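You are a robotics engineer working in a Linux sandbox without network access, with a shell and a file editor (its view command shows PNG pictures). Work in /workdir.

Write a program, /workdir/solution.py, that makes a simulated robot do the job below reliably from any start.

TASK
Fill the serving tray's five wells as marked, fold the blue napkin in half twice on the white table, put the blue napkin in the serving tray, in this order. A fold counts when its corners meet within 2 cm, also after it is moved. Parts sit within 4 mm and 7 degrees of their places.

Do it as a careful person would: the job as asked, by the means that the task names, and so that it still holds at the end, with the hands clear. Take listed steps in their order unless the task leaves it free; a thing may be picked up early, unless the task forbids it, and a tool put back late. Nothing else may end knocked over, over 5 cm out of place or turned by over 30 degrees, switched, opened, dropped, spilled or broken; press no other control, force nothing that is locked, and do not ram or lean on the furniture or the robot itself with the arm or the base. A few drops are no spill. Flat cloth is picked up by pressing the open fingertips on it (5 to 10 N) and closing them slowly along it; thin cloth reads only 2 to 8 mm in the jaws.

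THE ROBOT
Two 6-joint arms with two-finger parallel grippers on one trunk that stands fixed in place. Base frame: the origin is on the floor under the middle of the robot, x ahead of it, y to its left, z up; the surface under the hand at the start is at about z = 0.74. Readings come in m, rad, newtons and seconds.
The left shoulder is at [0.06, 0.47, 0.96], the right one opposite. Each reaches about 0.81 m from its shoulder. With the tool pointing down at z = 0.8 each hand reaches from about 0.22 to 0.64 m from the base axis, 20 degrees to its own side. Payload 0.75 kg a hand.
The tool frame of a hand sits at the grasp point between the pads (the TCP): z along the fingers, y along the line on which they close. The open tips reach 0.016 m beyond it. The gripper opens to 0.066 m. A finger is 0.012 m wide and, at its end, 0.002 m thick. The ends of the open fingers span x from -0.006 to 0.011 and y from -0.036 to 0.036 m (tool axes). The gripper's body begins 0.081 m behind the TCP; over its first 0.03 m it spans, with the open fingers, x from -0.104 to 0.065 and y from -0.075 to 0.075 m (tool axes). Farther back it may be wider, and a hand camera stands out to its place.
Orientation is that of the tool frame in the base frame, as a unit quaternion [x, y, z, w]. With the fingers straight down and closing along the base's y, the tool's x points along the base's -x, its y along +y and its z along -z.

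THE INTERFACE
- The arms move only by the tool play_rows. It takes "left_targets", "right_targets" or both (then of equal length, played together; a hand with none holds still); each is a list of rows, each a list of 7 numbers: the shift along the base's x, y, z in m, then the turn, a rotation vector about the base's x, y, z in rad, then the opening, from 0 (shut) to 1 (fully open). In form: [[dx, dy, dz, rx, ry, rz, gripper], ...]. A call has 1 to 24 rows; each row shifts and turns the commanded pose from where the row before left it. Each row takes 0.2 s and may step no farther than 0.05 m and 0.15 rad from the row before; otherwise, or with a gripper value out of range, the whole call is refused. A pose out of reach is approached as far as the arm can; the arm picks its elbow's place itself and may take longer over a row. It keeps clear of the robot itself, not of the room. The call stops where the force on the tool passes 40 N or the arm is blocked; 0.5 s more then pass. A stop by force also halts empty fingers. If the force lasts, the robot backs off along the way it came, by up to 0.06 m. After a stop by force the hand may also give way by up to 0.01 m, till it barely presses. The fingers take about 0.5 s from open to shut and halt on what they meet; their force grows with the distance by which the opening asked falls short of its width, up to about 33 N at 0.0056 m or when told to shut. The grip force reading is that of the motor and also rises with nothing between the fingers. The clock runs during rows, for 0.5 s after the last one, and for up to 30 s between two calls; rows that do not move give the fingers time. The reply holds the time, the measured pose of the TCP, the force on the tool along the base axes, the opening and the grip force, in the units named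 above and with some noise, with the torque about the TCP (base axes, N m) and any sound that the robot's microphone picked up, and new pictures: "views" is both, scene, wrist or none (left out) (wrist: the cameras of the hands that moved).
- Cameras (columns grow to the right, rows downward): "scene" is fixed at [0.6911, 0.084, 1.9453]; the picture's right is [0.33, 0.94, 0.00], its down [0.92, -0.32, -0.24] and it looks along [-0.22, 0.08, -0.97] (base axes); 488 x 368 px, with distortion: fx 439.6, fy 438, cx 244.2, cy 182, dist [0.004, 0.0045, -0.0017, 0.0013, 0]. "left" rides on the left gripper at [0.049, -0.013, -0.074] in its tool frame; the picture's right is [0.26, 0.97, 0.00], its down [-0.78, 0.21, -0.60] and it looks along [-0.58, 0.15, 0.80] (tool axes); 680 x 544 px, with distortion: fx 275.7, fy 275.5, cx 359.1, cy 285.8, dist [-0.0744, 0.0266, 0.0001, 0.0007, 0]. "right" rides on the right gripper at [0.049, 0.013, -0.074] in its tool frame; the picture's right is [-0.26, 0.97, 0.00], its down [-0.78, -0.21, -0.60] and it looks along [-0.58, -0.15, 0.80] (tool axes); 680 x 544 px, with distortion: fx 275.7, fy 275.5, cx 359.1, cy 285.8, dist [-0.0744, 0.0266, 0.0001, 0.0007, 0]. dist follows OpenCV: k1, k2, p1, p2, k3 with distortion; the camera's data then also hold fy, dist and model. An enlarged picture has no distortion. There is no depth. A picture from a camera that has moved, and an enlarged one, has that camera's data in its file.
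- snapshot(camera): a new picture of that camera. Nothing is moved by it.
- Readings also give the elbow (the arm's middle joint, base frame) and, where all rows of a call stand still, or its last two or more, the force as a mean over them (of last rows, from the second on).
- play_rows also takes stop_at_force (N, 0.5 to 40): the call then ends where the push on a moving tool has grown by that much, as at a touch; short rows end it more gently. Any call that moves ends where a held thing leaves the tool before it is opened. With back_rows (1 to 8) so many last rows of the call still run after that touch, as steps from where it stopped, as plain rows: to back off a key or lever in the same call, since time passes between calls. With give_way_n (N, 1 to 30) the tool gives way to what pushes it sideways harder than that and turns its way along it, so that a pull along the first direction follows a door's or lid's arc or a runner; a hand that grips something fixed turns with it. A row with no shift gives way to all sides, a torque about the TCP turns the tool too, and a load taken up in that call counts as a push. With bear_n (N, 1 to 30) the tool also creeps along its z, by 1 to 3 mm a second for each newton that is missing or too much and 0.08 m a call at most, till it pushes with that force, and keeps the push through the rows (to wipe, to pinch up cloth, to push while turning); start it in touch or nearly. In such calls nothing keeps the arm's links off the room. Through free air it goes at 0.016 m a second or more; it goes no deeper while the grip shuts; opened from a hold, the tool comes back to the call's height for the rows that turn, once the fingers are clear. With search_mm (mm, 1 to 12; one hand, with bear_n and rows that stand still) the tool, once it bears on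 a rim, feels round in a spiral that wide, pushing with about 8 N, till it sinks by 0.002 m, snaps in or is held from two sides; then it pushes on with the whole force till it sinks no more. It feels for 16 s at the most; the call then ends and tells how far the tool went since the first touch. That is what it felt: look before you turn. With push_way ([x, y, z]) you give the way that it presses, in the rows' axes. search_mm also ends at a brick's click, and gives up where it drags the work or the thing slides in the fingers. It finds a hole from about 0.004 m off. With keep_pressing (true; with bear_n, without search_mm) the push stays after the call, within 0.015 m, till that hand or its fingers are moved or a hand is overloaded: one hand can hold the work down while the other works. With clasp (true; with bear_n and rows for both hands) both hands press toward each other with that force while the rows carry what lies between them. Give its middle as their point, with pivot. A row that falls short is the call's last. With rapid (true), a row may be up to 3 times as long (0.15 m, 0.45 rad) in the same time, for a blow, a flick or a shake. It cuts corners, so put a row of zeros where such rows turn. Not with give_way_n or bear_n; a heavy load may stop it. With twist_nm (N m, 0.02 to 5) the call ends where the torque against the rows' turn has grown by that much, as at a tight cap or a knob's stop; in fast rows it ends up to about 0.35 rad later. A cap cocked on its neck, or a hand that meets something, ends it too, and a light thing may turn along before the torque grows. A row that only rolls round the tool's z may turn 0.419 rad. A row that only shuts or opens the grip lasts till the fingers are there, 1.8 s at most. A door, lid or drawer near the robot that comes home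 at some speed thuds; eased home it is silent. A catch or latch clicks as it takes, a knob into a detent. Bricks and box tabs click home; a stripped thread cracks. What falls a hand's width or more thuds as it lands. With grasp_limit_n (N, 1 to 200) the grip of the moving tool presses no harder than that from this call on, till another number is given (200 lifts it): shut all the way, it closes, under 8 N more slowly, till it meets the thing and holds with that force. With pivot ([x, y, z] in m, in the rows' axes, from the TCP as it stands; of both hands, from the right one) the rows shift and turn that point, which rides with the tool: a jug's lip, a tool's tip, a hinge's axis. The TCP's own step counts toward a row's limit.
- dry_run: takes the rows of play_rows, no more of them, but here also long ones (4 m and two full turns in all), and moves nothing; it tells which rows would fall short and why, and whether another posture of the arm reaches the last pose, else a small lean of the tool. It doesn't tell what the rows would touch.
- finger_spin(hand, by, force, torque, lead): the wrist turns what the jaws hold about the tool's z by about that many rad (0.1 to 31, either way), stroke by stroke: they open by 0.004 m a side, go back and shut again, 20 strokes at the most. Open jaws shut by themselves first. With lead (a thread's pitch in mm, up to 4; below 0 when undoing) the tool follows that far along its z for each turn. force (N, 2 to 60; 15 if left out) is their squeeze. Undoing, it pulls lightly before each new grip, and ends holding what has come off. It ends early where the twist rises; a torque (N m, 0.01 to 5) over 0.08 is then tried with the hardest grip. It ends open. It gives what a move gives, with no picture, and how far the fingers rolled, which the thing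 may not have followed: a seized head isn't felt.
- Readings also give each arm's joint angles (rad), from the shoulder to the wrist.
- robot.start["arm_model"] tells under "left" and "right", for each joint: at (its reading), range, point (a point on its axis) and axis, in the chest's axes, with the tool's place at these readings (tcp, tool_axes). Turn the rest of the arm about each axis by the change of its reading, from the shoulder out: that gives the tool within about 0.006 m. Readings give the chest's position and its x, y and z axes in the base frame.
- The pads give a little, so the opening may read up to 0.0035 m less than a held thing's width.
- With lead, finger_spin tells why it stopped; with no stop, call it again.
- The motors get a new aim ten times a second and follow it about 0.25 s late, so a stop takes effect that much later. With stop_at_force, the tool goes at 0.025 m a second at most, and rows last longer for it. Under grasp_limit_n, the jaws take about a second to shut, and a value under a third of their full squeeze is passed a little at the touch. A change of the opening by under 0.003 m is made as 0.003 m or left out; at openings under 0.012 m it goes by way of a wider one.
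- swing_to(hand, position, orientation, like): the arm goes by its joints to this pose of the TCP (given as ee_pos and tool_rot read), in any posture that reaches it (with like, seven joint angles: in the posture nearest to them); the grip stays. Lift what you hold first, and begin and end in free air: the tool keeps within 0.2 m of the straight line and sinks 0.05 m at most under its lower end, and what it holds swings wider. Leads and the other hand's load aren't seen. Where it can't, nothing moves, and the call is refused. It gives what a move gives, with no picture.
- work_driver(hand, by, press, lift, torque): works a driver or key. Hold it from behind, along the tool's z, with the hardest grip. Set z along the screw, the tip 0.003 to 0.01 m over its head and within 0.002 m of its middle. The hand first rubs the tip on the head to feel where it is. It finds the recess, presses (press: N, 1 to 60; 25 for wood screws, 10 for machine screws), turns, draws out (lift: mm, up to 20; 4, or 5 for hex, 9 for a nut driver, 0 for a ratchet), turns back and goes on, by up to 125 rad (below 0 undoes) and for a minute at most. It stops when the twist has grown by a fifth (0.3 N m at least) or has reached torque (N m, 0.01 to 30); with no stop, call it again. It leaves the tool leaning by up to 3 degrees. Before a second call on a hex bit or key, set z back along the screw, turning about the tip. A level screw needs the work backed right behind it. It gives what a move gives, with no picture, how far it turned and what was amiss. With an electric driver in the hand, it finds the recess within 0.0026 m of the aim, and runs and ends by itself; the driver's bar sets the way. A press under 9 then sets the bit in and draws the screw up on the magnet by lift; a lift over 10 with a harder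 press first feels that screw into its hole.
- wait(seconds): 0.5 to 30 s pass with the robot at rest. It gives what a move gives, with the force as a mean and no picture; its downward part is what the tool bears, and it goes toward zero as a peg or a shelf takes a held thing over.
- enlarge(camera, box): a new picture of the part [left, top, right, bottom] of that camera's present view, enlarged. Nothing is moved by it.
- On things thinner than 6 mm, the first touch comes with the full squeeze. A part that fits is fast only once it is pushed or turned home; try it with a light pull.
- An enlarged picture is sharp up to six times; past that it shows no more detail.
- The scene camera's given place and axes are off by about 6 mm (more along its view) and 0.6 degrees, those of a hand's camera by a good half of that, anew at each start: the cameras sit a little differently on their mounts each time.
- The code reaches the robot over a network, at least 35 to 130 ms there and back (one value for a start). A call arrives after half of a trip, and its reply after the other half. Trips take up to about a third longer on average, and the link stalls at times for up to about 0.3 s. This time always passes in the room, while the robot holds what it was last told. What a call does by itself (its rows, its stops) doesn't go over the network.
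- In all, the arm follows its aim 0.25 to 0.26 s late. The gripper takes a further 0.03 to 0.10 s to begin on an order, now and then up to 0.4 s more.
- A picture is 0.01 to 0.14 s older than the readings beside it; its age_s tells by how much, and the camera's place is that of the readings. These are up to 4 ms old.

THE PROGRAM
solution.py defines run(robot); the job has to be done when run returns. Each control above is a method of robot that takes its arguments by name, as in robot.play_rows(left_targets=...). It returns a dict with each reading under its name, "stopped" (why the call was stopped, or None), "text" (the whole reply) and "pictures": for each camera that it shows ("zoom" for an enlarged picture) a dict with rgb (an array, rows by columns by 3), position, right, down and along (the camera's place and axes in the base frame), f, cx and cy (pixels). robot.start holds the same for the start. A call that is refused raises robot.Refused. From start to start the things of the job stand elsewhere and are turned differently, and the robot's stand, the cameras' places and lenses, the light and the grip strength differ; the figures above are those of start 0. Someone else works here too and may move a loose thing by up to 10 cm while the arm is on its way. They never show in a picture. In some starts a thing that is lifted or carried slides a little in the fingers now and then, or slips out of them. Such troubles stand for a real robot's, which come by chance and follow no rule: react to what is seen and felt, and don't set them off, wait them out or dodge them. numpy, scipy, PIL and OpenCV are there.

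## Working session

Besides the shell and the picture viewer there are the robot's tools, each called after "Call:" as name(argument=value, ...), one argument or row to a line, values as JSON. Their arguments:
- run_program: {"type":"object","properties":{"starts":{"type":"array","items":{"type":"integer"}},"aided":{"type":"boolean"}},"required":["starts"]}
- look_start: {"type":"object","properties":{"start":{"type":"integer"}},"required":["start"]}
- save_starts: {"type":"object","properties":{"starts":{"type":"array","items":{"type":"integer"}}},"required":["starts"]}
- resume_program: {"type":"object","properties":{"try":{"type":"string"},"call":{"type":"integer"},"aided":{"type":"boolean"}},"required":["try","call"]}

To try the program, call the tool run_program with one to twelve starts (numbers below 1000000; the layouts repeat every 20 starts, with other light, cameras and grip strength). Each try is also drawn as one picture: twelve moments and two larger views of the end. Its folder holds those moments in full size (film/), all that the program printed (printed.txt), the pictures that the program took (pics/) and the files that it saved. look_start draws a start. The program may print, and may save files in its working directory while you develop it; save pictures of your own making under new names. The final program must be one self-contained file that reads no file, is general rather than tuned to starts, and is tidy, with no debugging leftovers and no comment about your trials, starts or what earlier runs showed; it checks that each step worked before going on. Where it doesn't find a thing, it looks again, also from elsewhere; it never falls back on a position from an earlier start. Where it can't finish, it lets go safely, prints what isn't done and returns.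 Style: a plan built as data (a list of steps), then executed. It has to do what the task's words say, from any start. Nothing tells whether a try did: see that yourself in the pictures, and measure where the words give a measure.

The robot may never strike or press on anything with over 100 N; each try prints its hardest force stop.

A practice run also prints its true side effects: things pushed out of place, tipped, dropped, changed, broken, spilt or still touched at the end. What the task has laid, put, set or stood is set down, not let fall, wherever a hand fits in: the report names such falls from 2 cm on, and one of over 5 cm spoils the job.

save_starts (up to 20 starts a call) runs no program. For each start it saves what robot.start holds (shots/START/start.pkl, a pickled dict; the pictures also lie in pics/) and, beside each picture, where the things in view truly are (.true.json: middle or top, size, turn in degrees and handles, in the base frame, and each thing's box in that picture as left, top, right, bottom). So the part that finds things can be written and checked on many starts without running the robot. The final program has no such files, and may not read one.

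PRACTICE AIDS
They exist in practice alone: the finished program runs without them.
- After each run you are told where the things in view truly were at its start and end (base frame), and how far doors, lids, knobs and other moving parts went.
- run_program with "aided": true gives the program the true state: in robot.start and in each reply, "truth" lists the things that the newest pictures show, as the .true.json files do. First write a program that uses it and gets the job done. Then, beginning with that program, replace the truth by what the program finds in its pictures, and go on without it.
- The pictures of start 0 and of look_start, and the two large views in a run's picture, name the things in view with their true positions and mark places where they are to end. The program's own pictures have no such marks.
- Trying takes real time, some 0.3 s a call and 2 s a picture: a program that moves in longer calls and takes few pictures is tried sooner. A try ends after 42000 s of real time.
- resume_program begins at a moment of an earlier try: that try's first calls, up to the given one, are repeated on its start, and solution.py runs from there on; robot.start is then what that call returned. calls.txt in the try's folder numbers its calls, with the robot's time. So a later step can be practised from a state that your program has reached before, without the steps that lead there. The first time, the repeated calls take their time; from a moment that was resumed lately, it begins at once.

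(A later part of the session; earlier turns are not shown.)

View /workdir/dev/t.png

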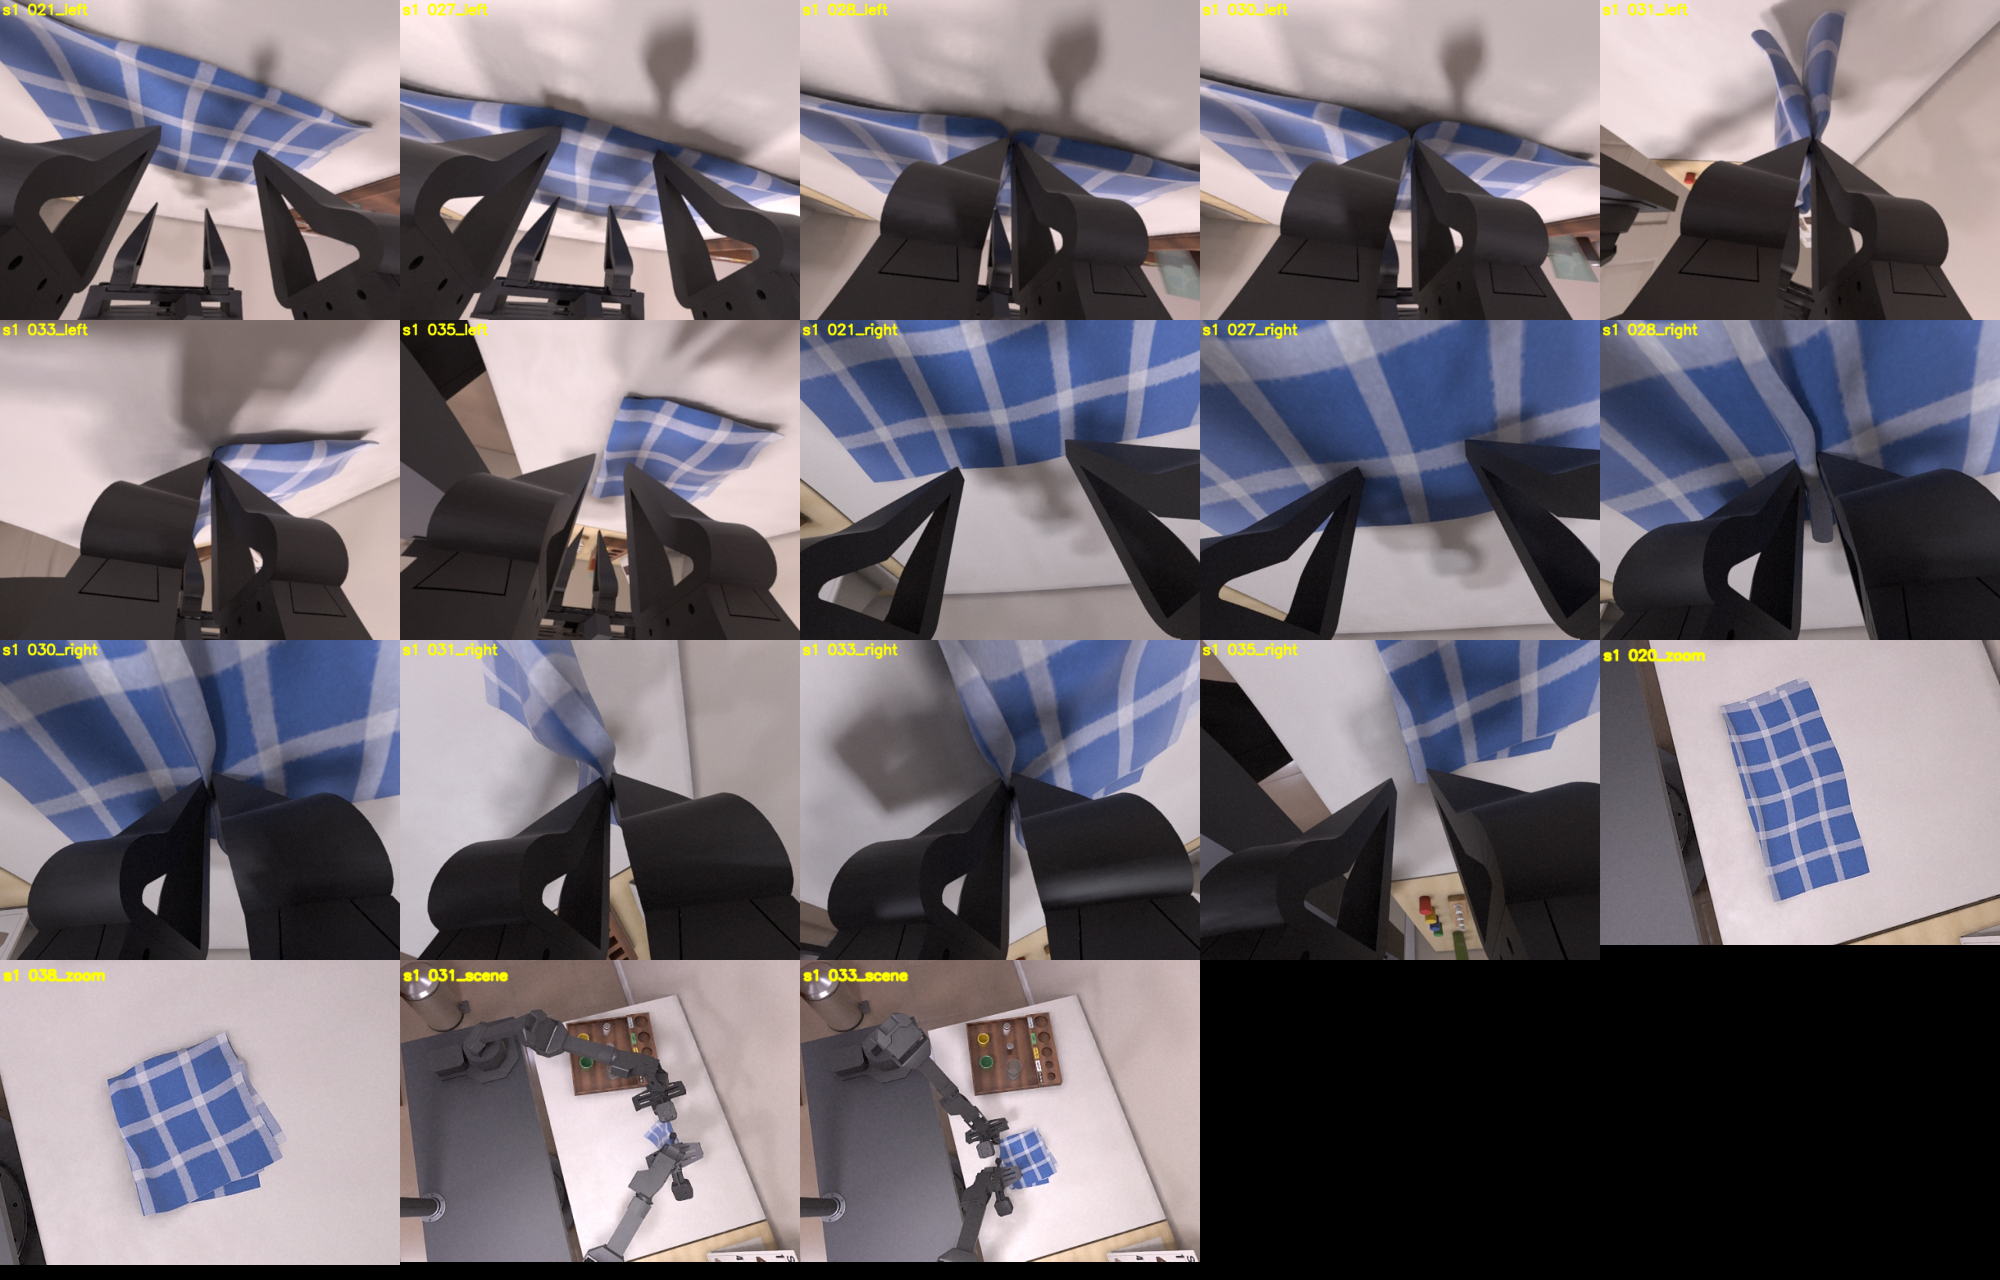

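```bash
cd /workdir; ls; ls dev src; wc -l src/* dev/*.py; cat dev/base.py
```

```text
__pycache__
dev
pics
runs
shots
solution.py
src
start0
dev:
base.py
build.sh
col.py
e.py
e1.py
e2.py
e3.py
e3a.py
e3b.py
e4.py
e5.py
e6.py
e7.py
e8.py
errm.py
fing.pkl
fing.py
fing2.py
fric.py
lag.py
layouts.txt
lib0.py
m_left0.png
m_left1.png
m_right0.png
m_right1.png
m_scene0.png
m_scene1.png
mont.py
o0.png
o5.png
o9.png
offl.py
old_cloth_see.py
pic.py
rec.py
recpic.py
sum.py
t.png
t1.py
t2.py
t3.py
t4.py
t5.py
t6.py
t7.py
t8.py
t_a.png
t_b.png
tile.py
trayfits.pkl
traym.py
util.py

src:
a_geom.py
b_arm.py
c_cloth_see.py
z_dev.py
   248 src/a_geom.py
   320 src/b_arm.py
   139 src/c_cloth_see.py
    35 src/z_dev.py
   109 dev/base.py
     9 dev/col.py
    22 dev/e.py
    50 dev/e1.py
    95 dev/e2.py
   117 dev/e3.py
    19 dev/e3a.py
    20 dev/e3b.py
    35 dev/e4.py
    22 dev/e5.py
   106 dev/e6.py
   117 dev/e7.py
    65 dev/e8.py
    25 dev/errm.py
    28 dev/fing.py
    70 dev/fing2.py
    21 dev/fric.py
    23 dev/lag.py
    76 dev/lib0.py
    12 dev/mont.py
     8 dev/offl.py
    90 dev/old_cloth_see.py
    16 dev/pic.py
    16 dev/rec.py
    13 dev/recpic.py
    12 dev/sum.py
    29 dev/t1.py
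    19 dev/t2.py
    10 dev/t3.py
     9 dev/t4.py
    26 dev/t5.py
    14 dev/t6.py
    19 dev/t7.py
    16 dev/t8.py
    14 dev/tile.py
    77 dev/traym.py
    35 dev/util.py
  2206 total


PARK = {"left": pose([0.24, 0.56, 1.0], pointing_down(0.0)), "right": pose([0.24, -0.50, 1.0], pointing_down(0.0))}
DOWN = [0, 0, -1]
def table_points(low=(0.24, -0.34), high=(0.72, 0.24)):
    return grid([low[0], high[0]], [low[1], high[1]], [TABLE_Z])
def park(body, arms, yaw=0.0):
    body.move({a: [a.leaning(raised(a.tool @ pose([0, 0, -0.03]), max(0, 0.90 - a.tool[2, 3])), spare=0.015), pose(PARK[a.name][:3, 3], pointing_down(yaw * (1 if a.name == "right" else -1)))] for a in arms}, step=0.049)
def look(body, tag, height=CLOTH_Z, points=None):
    c = Cloth(body.scene_view(table_points() if points is None else points), height); nap(tag)
    f, sides = c.box(); note("seen", 1e3 * f[:2, 3], np.degrees(heading(f[:3, 0])).round(1), 1e3 * sides, round(c.share, 3), len(c.squares)); return c
class Grip:
    def __init__(s, tool, opening, inward=None, sweep=0.0, tilt=(0, 0), hover=0.012):
        s.tool, s.opening, s.inward, s.sweep, s.tilt, s.hover = tool, opening, np.zeros(3) if inward is None else inward, sweep, np.radians(tilt), hover
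    def at(s, share):
        """pose when the fingers have come this share of their way"""
        angle = s.tilt[0] + share * (s.tilt[1] - s.tilt[0])
        return nudged(s.tool, np.r_[s.inward * s.sweep * share * s.opening / 2, angle * np.cross(s.inward, UP)], apply(s.tool, TIP))
def pinch(body, cloth, grips, force, tilt=0.9, via=None, lift=0.04, rows=11):
    body.move({a: (via or {}).get(a, []) + [a.leaning(raised(g.at(0), 0.08), g.tool[:3, 1], 0.004)] for a, g in grips.items()}, {a: g.opening for a, g in grips.items()}, rest=1, views="wrist")
    for a in grips: a.take_bearings(body.hand_view(a), lambda eye: cloth.edges)
    goals = {}
    for a, g in grips.items():
        t = g.at(0); out = level(a.bearing(t[:3, 3]))
        goals[a] = nudged(t, np.r_[UP * g.hover - (0.0015 + 0.00045 * force) * out, np.radians(tilt) * np.cross(UP, out)], apply(t, TIP))
    body.settle(goals, within=(0.0015, 0.006), tries=3)
    body.grip({a: g.opening for a, g in grips.items()}, rows=10, bear_n=force, push_way=DOWN, views="wrist")
    for a, g in grips.items():
        t = g.at(0); e = gap(t, a.tool); note("pressed", a.name, 1e3 * e[:3], np.degrees(e[3:]))
    ways, widths = {}, {}
    for a, g in grips.items():
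        widths[a] = list(np.linspace(g.opening, 0.013, rows + 1)[1:]) + [0.0] * 4
        ways[a] = [nudged(a.aim, gap(g.at(0), g.at(1 - w / g.opening))) @ pose([0.001 * ((i + 1) % 2), 0, 0]) for i, w in enumerate(widths[a])]
    body.play(ways, widths, bear_n=force, push_way=DOWN, views="wrist")
    for a, g in grips.items():
        e = gap(g.at(1), a.tool); note("closed", a.name, 1e3 * e[:3], np.degrees(e[3:]), "WIDTH", round(a.width * 1e3, 1))
    nap("closed")
    body.move({a: raised(a.tool, lift) for a in grips}, step=0.02, rest=1, views="wrist")
    for a in grips: a.aim = a.reading
    return all(a.width > 0.0012 for a in grips)
def carry(body, spots, origin, end, length, roll, extra=0.03, over=0.0, ratio=1.18, release=0.02, taut=0.0, hook=None):
    rel = {a: inverse(origin) @ t for a, t in spots.items()}
    rel = {a: pose(t[:3, 3] + [0, np.sign(t[1, 3]) * taut / 2, 0], t) for a, t in rel.items()}
    def at(frame): return {a: a.leaning(frame @ rel[a], spare=0.012) for a in spots}
    def go(frames, step, **k):
        poses = [at(f) for f in frames]; body.move({a: [p[a] for p in poses] for a in spots}, step=step, **k)
    def back(d, h, r=0.0): return end @ pose([-d, 0, h], turn([0, r, 0]))
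    run = ratio * length + extra; high = length + 0.02 + over
    top = raised(pose(origin[:3, 3] + [-0.02, 0, 0], origin), high); start = back(run, high, roll / 2)
    go([between(origin, top, 0.5), top] + [between(top, start, k / 4) for k in range(1, 5)], 0.025, rest=2, views="both"); nap("hanging")
    if hook: hook()
    down = [back(run, length + 0.02, roll / 2)] * (over > 0)
    go(down + [back((run + extra) / 2, length / 2 + 0.017, roll * 0.75), back(extra, 0.014, roll), back(0, 0.004, roll)], 0.018, rest=1)
    for a in spots: a.aim = a.reading
    go([back(0, 0.012, roll)], 0.02, rest=1, views="both"); nap("laid")
    for a in spots: a.aim = a.reading
    body.grip({a: release for a in spots})
    go([back(-0.022, 0.018, roll / 2), back(-0.03, 0.05), back(-0.02, 0.1)], 0.015, views="wrist")
def run(robot):
    try: trial(robot)
    except Trouble as t: say("TROUBLE", t)
def corners(): return np.array(TRUTH["blue napkin"]["own_corners"]) * 1e3
def worst(tag):
    if not TRUTH: return 0
    c = corners(); w = np.linalg.norm(c[:, None] - c, axis=2).max(); say("WORST", tag, round(w), (c - c.mean(0)).round().astype(int)[:, :2].tolist()); return w
def fold1(body, end, opening=0.047, taut=0.0, yaw1=0.0, away=False, extra=0.03):
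    L, R = body.left, body.right
    park(body, (L, R), 0.8); c = look(body, "start"); w = Weave(c); map_truth(c)
    pts = {a: apply(w.frame, w.at(0.0, side * (HALF_SIDE - 0.018))) for a, side in ((L, 1), (R, -1))}
    across = heading(pts[R] - pts[L]); spots = {}
    for a, yaw in ((L, across), (R, across + np.pi)):
        t = tip_at(pts[a], pointing_down(yaw)); spots[a] = a.leaning(t, t[:3, 1], 0.012)
    if not pinch(body, c, {a: Grip(t, opening) for a, t in spots.items()}, 4): raise Trouble("FAILED pinch 1")
    carry(body, spots, flat((pts[L] + pts[R]) / 2, across - np.pi / 2 + np.pi * away), flat(end, np.pi + yaw1 + np.pi * away), 0.181 - opening / 2, np.radians(15), taut=taut, extra=extra)
    return w

SEEN = [np.eye(3)[:2]]
def corner_of(outline, frame, signs, reach=0.035):
    local = apply(inverse(frame), outline)[:, :2] * signs
    near = local[np.linalg.norm(local - local[local.sum(1).argmax()], axis=1) < reach]
    return apply(frame, np.r_[near.max(0) * signs, 0])
def map_truth(c):
    if not TRUTH: return
    f = c.box()[0]; seen = np.array([corner_of(c.outline, f, np.array(s), 0.01)[:2] for s in ((-1, 1), (-1, -1), (1, -1), (1, 1))])
    SEEN[0] = cv2.estimateAffinePartial2D(corners()[:, :2] / 1e3, seen, method=cv2.LMEDS)[0]
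    note("truth map residual", 1e3 * (seen_corners()[:, :2] - seen).ravel())
def seen_corners():
    c = corners() / 1e3; return np.c_[np.c_[c[:, :2], np.ones(4)] @ SEEN[0].T, c[:, 2]]
HAND_BOXES = np.array([[[-0.026, -0.076, -0.098], [0.026, 0.076, -0.068]], [[-0.106, -0.023, -0.135], [-0.03, 0.023, -0.092]], [[0.02, -0.03, -0.088], [0.066, 0.03, -0.062]],
                       [[-0.03, -0.03, -0.23], [0.03, 0.03, -0.098]], [[-0.027, -0.06, -0.068], [0.027, 0.06, -0.04]]])
HAND_POINTS = np.concatenate([grid(*np.linspace(low, high, 5).T) for low, high in HAND_BOXES])
def clearance(one, other):
    p = apply(inverse(one) @ other, HAND_POINTS)[:, None]
    return np.linalg.norm(np.maximum(np.maximum(HAND_BOXES[:, 0] - p, p - HAND_BOXES[:, 1]), 0), axis=2).min()
def keep(name, view):
    pickle.dump({k: (v.astype(np.uint8) if k == "rgb" else v) for k, v in view.__dict__.items() if k != "_blurred"}, open(f"{name}.pkl", "wb"))
def caught(grip_arm, which):
    tip = apply(grip_arm.tool, TIP); c = seen_corners()[which]
    note("corners from the tip", (1e3 * (c - tip)).round().astype(int).tolist(), "width", round(1e3 * grip_arm.width, 1))
    return bool((c[:, 2] > tip[2] - 0.028).all() and (np.linalg.norm(c - tip, axis=1) < 0.05).all())
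def approach(body, nears, goals):
    """comes to the goals without turning back, making up for the lag seen on the way"""
    body.move(nears, step=0.02, rest=1)
    ways = {}
    for a, goal in goals.items():
        lag = gap(a.reading, a.aim); note("lag", a.name, 1e3 * lag[:3], np.degrees(lag[3:]))
        ways[a] = straight(a.aim, nudged(a.reading_for(goal), lag), 0.012); ways[a] += ways[a][-1:]
    body.play(ways, views="wrist")
    for a, goal in goals.items(): e = gap(goal, a.tool); note("arrived", a.name, 1e3 * e[:3], np.degrees(e[3:]))
```

```bash
cd /workdir; cat src/b_arm.py
```

```text
# ---------------------------------------------------------------- the arms

FULL_OPENING = 0.066
TIP = np.array([0.0035, 0.0, 0.016])
FINGER_OUTLINE = np.array([[0.01593, 0.01748, -0.02], [0.00856, 0.0005, 0.01757],
                           [-0.00134, 0.00007, 0.01647], [-0.02433, 0.00638, -0.048]])
FINGER_LOOK = (1.0, 0.9, 0.9, 0.0)
MOVING_JOINTS = [0, 1, 3, 4, 5, 6]
LONGEST_SPAN = 0.586


class Trouble(Exception):
    """A step did not work out."""


def finger_outlines(width):
    return [(FINGER_OUTLINE + [0, width / 2, 0]) * [1, side, 1] for side in (-1, 1)]


def finger_edges(width):
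    edges = Edges()
    for outline in finger_outlines(width):
        for index, count in enumerate((14, 5, 20)):
            ends = outline[index:index + 2]
            edges += Edges.line(*(ends if outline[0, 1] > 0 else ends[::-1]), FINGER_LOOK, count)
    return edges


class Arm:
    """One arm: its kinematics, and what the pictures have shown of how its tool truly lies.

    The error of the readings is put down to offsets of the six joints, of the tool on the wrist, and of the whole arm
    in the scene camera's frame. Each fitted hand picture refines these offsets.
    """

    SPREAD = np.r_[0.012, 0.012, 0.015, 0.03, 0.025, 0.04, [0.001] * 3, 0.004, 0.004, 0.01, 0.015, 0.015, 0.002, 0.012]
    UNEXPLAINED = np.r_[[0.001] * 3, [0.003] * 3]

    def __init__(self, name, start):
        self.name = name
        model = start["arm_model"][name]
        chest = pose(start["chest position"], np.array(start["chest axes"]).T)
        self.joint_points = apply(chest, np.array(model["point"])[MOVING_JOINTS])
        self.joint_axes = unit(np.array(model["axis"])[MOVING_JOINTS] @ chest[:3, :3].T)
        self.rest_angles = np.array(model["at"])[MOVING_JOINTS]
        self.limits = np.array(model["range"])[MOVING_JOINTS]
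        self.rest_tool = chest @ pose(model["tcp"], Rotation.from_matrix(np.array(model["tool_axes"]).T).as_matrix())
        self.shoulder = self.joint_points[1]
        self.wrist = apply(inverse(self.rest_tool), self.joint_points[4])
        self.offsets = np.zeros(len(self.SPREAD))
        self.covariance = np.diag(self.SPREAD ** 2)
        self.extra = np.zeros(6)
        self.read(start)
        self.aim, self.opening = self.reading, min(self.width, FULL_OPENING)
        self.mount = inverse(self.reading) @ View(start["pictures"][name]).camera
        self.mount_share = 0.5

    def read(self, reply):
        name = self.name
        self.reading = pose(reply[name + "_ee_pos"], Rotation.from_quat(reply[name + "_tool_rot"]).as_matrix())
        self.angles = np.array(reply[name + "_joint angles"])[MOVING_JOINTS]
        self.width = reply[name + "_width"]
        self.force = np.array(reply.get(name + "_mean force", reply[name + "_contact_force"]))
        self.torque = np.array(reply[name + "_wrist_torque"])

    def rows(self, plan):
        """The rows of play_rows for a list of readings with their openings; too long a step is made up later."""
        rows, aim = [], self.aim
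        for reading, width in plan:
            step = gap(aim, reading)
            step /= max(1.0, np.linalg.norm(step[:3]) / 0.0495, np.linalg.norm(step[3:]) / 0.148)
            rows.append([*step.tolist(), float(np.clip(width / FULL_OPENING, 0, 1))])
            aim = nudged(aim, step)
        return rows

    def kinematics(self, angles):
        """The tool's pose at these joint angles, and how it moves with each of them."""
        frame, axes, points = np.eye(4), [], []
        for axis, point, change in zip(self.joint_axes, self.joint_points, angles - self.rest_angles):
            axes.append(frame[:3, :3] @ axis)
            points.append(apply(frame, point))
            rotation = cv2.Rodrigues(axis * change)[0]
            frame = frame @ pose(point - rotation @ point, rotation)
        tool = frame @ self.rest_tool
        return tool, np.r_[np.cross(axes, tool[:3, 3] - points).T, np.transpose(axes)]

    def angles_for(self, tool):
        """The joint angles that give this pose, with the elbow up and the wrist not flipped."""
        reach = apply(tool, self.wrist) - self.shoulder
        rest_reach = self.joint_points[4] - self.shoulder
        swing = wrap(heading(reach) - heading(rest_reach)) * self.joint_axes[0, 2]
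        angles = np.r_[self.rest_angles[0] + swing, 0.3, 1.6, 0.0, 1.2, 0.0]
        angles[5] = turn_vector(tool[:3, :3] @ self.kinematics(angles)[0][:3, :3].T) @ self.kinematics(angles)[1][3:, 5]
        for _ in range(12):
            reached, slopes = self.kinematics(angles)
            step = np.linalg.solve(slopes.T @ slopes + 1e-5 * np.eye(6), slopes.T @ gap(reached, tool))
            angles = angles + step / max(1.0, 2.5 * abs(step).max())
            if abs(step).max() < 1e-3:
                break
        return angles

    def span(self, tool):
        """How far the arm is stretched; a wrist below the shoulder counts for more, as the shoulder nears its stop."""
        reach = apply(tool, self.wrist) - self.shoulder
        return np.linalg.norm(reach) + 0.28 * max(0.0, -reach[2])

    def bearing(self, point):
        return heading(point - self.shoulder)

    def reaches(self, tool, spare=0.0):
        if self.span(tool) > LONGEST_SPAN - spare:
            return False
        angles = self.angles_for(tool)
        return bool((angles > self.limits[:, 0] + 0.12).all() and (angles < self.limits[:, 1] - 0.12).all())

    def leaning(self, tool, axis=None, spare=0.0):
        """This pose, leant about the fingertips (and about the axis, if given) just enough to be in reach."""
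        tip = apply(tool, TIP)
        axis = np.cross(UP, level(self.bearing(tip))) if axis is None else axis
        options = [nudged(tool, np.r_[0, 0, 0, axis * angle * way], tip)
                   for angle in np.arange(0, 1.0, 0.01) for way in (1, -1)]
        fitting = [option for option in options if self.span(option) <= LONGEST_SPAN - spare]
        return fitting[0] if fitting else min(options, key=self.span)

    def effects(self, reading, angles):
        """How each of the offsets shifts and turns the tool."""
        axes = np.kron(np.eye(2), reading[:3, :3])
        about_up = np.r_[np.cross(UP, reading[:3, 3] - [0.5, 0.1, 0]), UP]
        return np.c_[self.kinematics(angles)[1], axes, np.eye(6)[:, :3], about_up]

    @property
    def tool(self):
        """Where the tool truly is."""
        return nudged(self.reading, self.effects(self.reading, self.angles) @ self.offsets + self.extra)

    def reading_for(self, tool):
        """The reading at which the tool truly has this pose."""
        error = self.effects(tool, self.angles_for(tool)) @ self.offsets + self.extra
        return nudged(tool, -error)

    def run_up(self, reading):
        """A pose just short of this one for every joint; coming from there, friction holds the arm back alike."""
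        slopes = self.kinematics(self.angles_for(reading))[1]
        sideways = -np.sign(slopes[:3, 0] @ slopes[:3, 3])
        return nudged(reading, -slopes @ np.radians([0.9, 2.2, -1.5, 2.0 * sideways, -2.2, 2.0]))

    def find_mount(self, view):
        """Finds where the hand camera sits on the tool from the outline of the fingers."""
        edges = finger_edges(self.width)
        across, along = np.arange(-0.010, 0.0101, 0.0014), np.arange(-0.018, 0.0181, 0.003)
        shifts = grid(across, across, along) @ self.mount[:3, :3].T
        rough = best_camera(view, edges, self.mount, np.zeros(3), np.c_[shifts, 0 * shifts], 4)
        spread = np.r_[[0.006] * 3, [0.005] * 3]
        fit = Fit(view, lambda x: edges, lambda x: nudged(self.mount, x * spread), gap(self.mount, rough) / spread)
        if fit.share > self.mount_share and fit.count > 40:
            self.mount, self.mount_share = nudged(self.mount, fit.x * spread), fit.share

    def view(self, picture):
        """A hand picture with the camera's true pose as far as known, and the fingers marked as hiding the rest."""
        view = View(picture)
        if self.mount_share < 0.75 and self.width > 0.06:
            self.find_mount(view)
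        view.camera = self.tool @ self.mount
        for back, tip, far_tip, root in finger_outlines(self.width):
            outline = np.r_[np.linspace(tip + 1.8 * (back - tip), tip, 8),
                            np.linspace(far_tip, far_tip + 1.3 * (root - far_tip), 8)]
            pixels = view.project(outline, self.mount)
            border = view.size[0] * (tip[1] > 0)
            rest = [[pixels[-1, 0], 2 * view.size[1]], [border, 2 * view.size[1]], [border, pixels[0, 1]]]
            cv2.fillPoly(view.hidden, [np.r_[pixels, rest].astype(np.int32)], 1)
        view.hidden = cv2.dilate(view.hidden, np.ones((5, 5)))
        return view

    def take_bearings(self, view, edges_from, least=50):
        """Refines the offsets from known edges in a hand picture; edges_from(eye) gives those seen from there."""
        effects = self.effects(self.reading, self.angles)
        root = np.linalg.cholesky(self.covariance)
        steps = np.c_[effects @ root, np.diag(self.UNEXPLAINED)]
        expected = effects @ self.offsets
        tool = nudged(self.reading, expected)
        camera, guess = tool @ self.mount, np.zeros(steps.shape[1])
        edges = edges_from(camera[:3, 3])
        doubt = np.linalg.norm(steps, axis=1)
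        if doubt[3:].max() > 0.012 or doubt[:3].max() > 0.004:
            shifts, turns = np.arange(-0.036, 0.0361, 0.006), np.arange(-0.12, 0.121, 0.03)
            rough = best_camera(view, edges, camera, tool[:3, 3], grid(shifts, shifts, [0], [0], [0], turns), 5)
            shifts, turns = np.array([-0.005, 0, 0.005]), np.arange(-0.03, 0.031, 0.015)
            rough = best_camera(view, edges, rough, tool[:3, 3], grid(shifts, shifts, shifts, turns, turns, turns), 3)
            guess = np.linalg.pinv(steps) @ gap(tool, rough @ inverse(self.mount))
        fit = Fit(view, lambda x: edges, lambda x: nudged(self.reading, expected + steps @ x) @ self.mount, guess)
        note("bearings", self.name, fit.count, round(fit.share, 2), round(np.linalg.norm(fit.x), 1), 1e3 * (steps @ fit.x))
        if fit.count < least or fit.share < 0.6 or np.linalg.norm(fit.x) > 6:
            return False
        size = len(self.offsets)
        self.offsets = self.offsets + root @ fit.x[:size]
        self.covariance = root @ fit.covariance[:size, :size] @ root.T + np.diag((0.01 * self.SPREAD) ** 2)
        self.extra = self.UNEXPLAINED * fit.x[size:]
        view.camera = self.tool @ self.mount
        return True


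def between(start, end, share):
    return nudged(start, share * gap(start, end))


def straight(start, end, step):
    """Poses from after start up to end, no farther apart than step."""
    way = gap(start, end)
    count = int(max(1, np.ceil(np.linalg.norm(way[:3]) / step), np.ceil(np.linalg.norm(way[3:]) / 0.14)))
    return [nudged(start, way * (index + 1) / count) for index in range(count)]


def raised(tool, height):
    return pose(tool[:3, 3] + UP * height, tool)


def tip_at(point, axes):
    """The tool pose that puts the middle between the fingertips at this point."""
    return pose(point - axes[:3, :3] @ TIP, axes)


class Body:
    """The robot: moves its arms to true poses and takes its pictures."""

    def __init__(self, robot):
        self.robot = robot
        self.arms = {name: Arm(name, robot.start) for name in HANDS}
        self.left, self.right = self.arms["left"], self.arms["right"]
        self.overview = View(robot.start["pictures"]["scene"])
        self.pictures = {}
        for arm in self.arms.values():
            arm.view(robot.start["pictures"][arm.name])

    def play(self, ways, openings=None, **options):
        """Plays a list of readings for each arm, a row each; returns why the arms stopped early, if they did.

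        An arm's opening is one number, reached gradually, or a list with one for each row. Where an arm falls a
        little short of a row, the remaining rows are played all the same.
        """
        count = max(len(way) for way in ways.values())
        plans = {}
        for arm, way in ways.items():
            opening = (openings or {}).get(arm, arm.opening)
            widths = opening if np.ndim(opening) else np.linspace(arm.opening, opening, count + 1)[1:]
            plans[arm] = list(zip(way + way[-1:] * (count - len(way)), widths))
        done = 0
        while done < count:
            last = min(done + 24, count)
            rows = {arm.name + "_targets": arm.rows(plan[done:last]) for arm, plan in plans.items()}
            reply = self.robot.play_rows(**rows, **{key: value for key, value in options.items()
                                                    if last == count or key != "views"})
            short = re.search(r"out of reach.*?row (\d+)", reply["text"])
            done = done + int(short.group(1)) if short else last
            self.pictures = reply["pictures"]
            for arm in self.arms.values():
                arm.read(reply)
            trace(self, reply, plans)
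            for arm, plan in plans.items():
                arm.aim, arm.opening = plan[done - 1]
                lag = np.linalg.norm(gap(arm.reading, arm.aim)[:3])
                if short and lag > 0.04:
                    arm.aim = arm.reading
                    raise Trouble("a pose is out of the arm's reach")
                if reply["stopped"] or lag > 0.025 or "bear_n" in options or f"{arm.name} hand out of" in reply["text"]:
                    arm.aim = arm.reading
            if reply["stopped"]:
                return reply["stopped"]
        return None

    def route(self, arm, tools, step):
        way = [arm.aim]
        for tool in tools:
            way += straight(way[-1], arm.reading_for(tool), step)
        return way[1:]

    def move(self, goals, openings=None, step=0.045, rest=0, **options):
        """Moves each arm through its true pose or list of them; the arms start together."""
        ways = {arm: self.route(arm, goal if isinstance(goal, list) else [goal], step) for arm, goal in goals.items()}
        return self.play({arm: way + way[-1:] * rest for arm, way in ways.items()}, openings, **options)

    def grip(self, openings, rows=1, **options):
        return self.play({arm: [arm.aim] * rows for arm in openings}, openings, **options)

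    def settle(self, goals, via=None, openings=None, within=(0.0007, 0.006), tries=3, **options):
        """Brings the arms to their true poses despite the joints' friction, by way of the poses in via."""
        readings = {arm: arm.reading_for(goal) for arm, goal in goals.items()}
        for attempt in range(tries):
            ways = {}
            for arm, reading in readings.items():
                way = [arm.aim] + self.route(arm, (via or {}).get(arm, []) if attempt == 0 else [], 0.045)
                start = arm.run_up(reading)
                ways[arm] = way[1:] + straight(way[-1], start, 0.045) + [start, between(start, reading, 0.6), reading, reading]
            stopped = self.play(ways, openings, **(options if tries == 1 else {}))
            if stopped:
                raise Trouble(f"an arm was stopped on its way ({stopped})")
            errors = {arm: gap(arm.reading, reading) for arm, reading in readings.items()}
            for arm in readings:
                note("settle", arm.name, 1e3 * errors[arm][:3], np.degrees(errors[arm][3:]))
                arm.aim = arm.reading
            readings = {arm: readings[arm] for arm, error in errors.items()
                        if np.linalg.norm(error[:3]) > within[0] or np.linalg.norm(error[3:]) > within[1]}
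            if not readings:
                break

    def hand_view(self, arm):
        """What the hand camera shows now."""
        if arm.name not in self.pictures:
            self.pictures.update(self.robot.snapshot(camera=arm.name)["pictures"])
        return arm.view(self.pictures[arm.name])

    def scene_view(self, points=None):
        """A new picture from the scene camera, enlarged round the points if there are any."""
        if points is None:
            return View(self.robot.snapshot(camera="scene")["pictures"]["scene"])
        pixels = self.overview.project(points)
        low = np.clip(pixels.min(0), 0, self.overview.size - 20)
        high = np.clip(pixels.max(0), low + 20, self.overview.size)
        return View(self.robot.enlarge(camera="scene", box=[int(v) for v in (*low, *high)])["pictures"]["zoom"])
```

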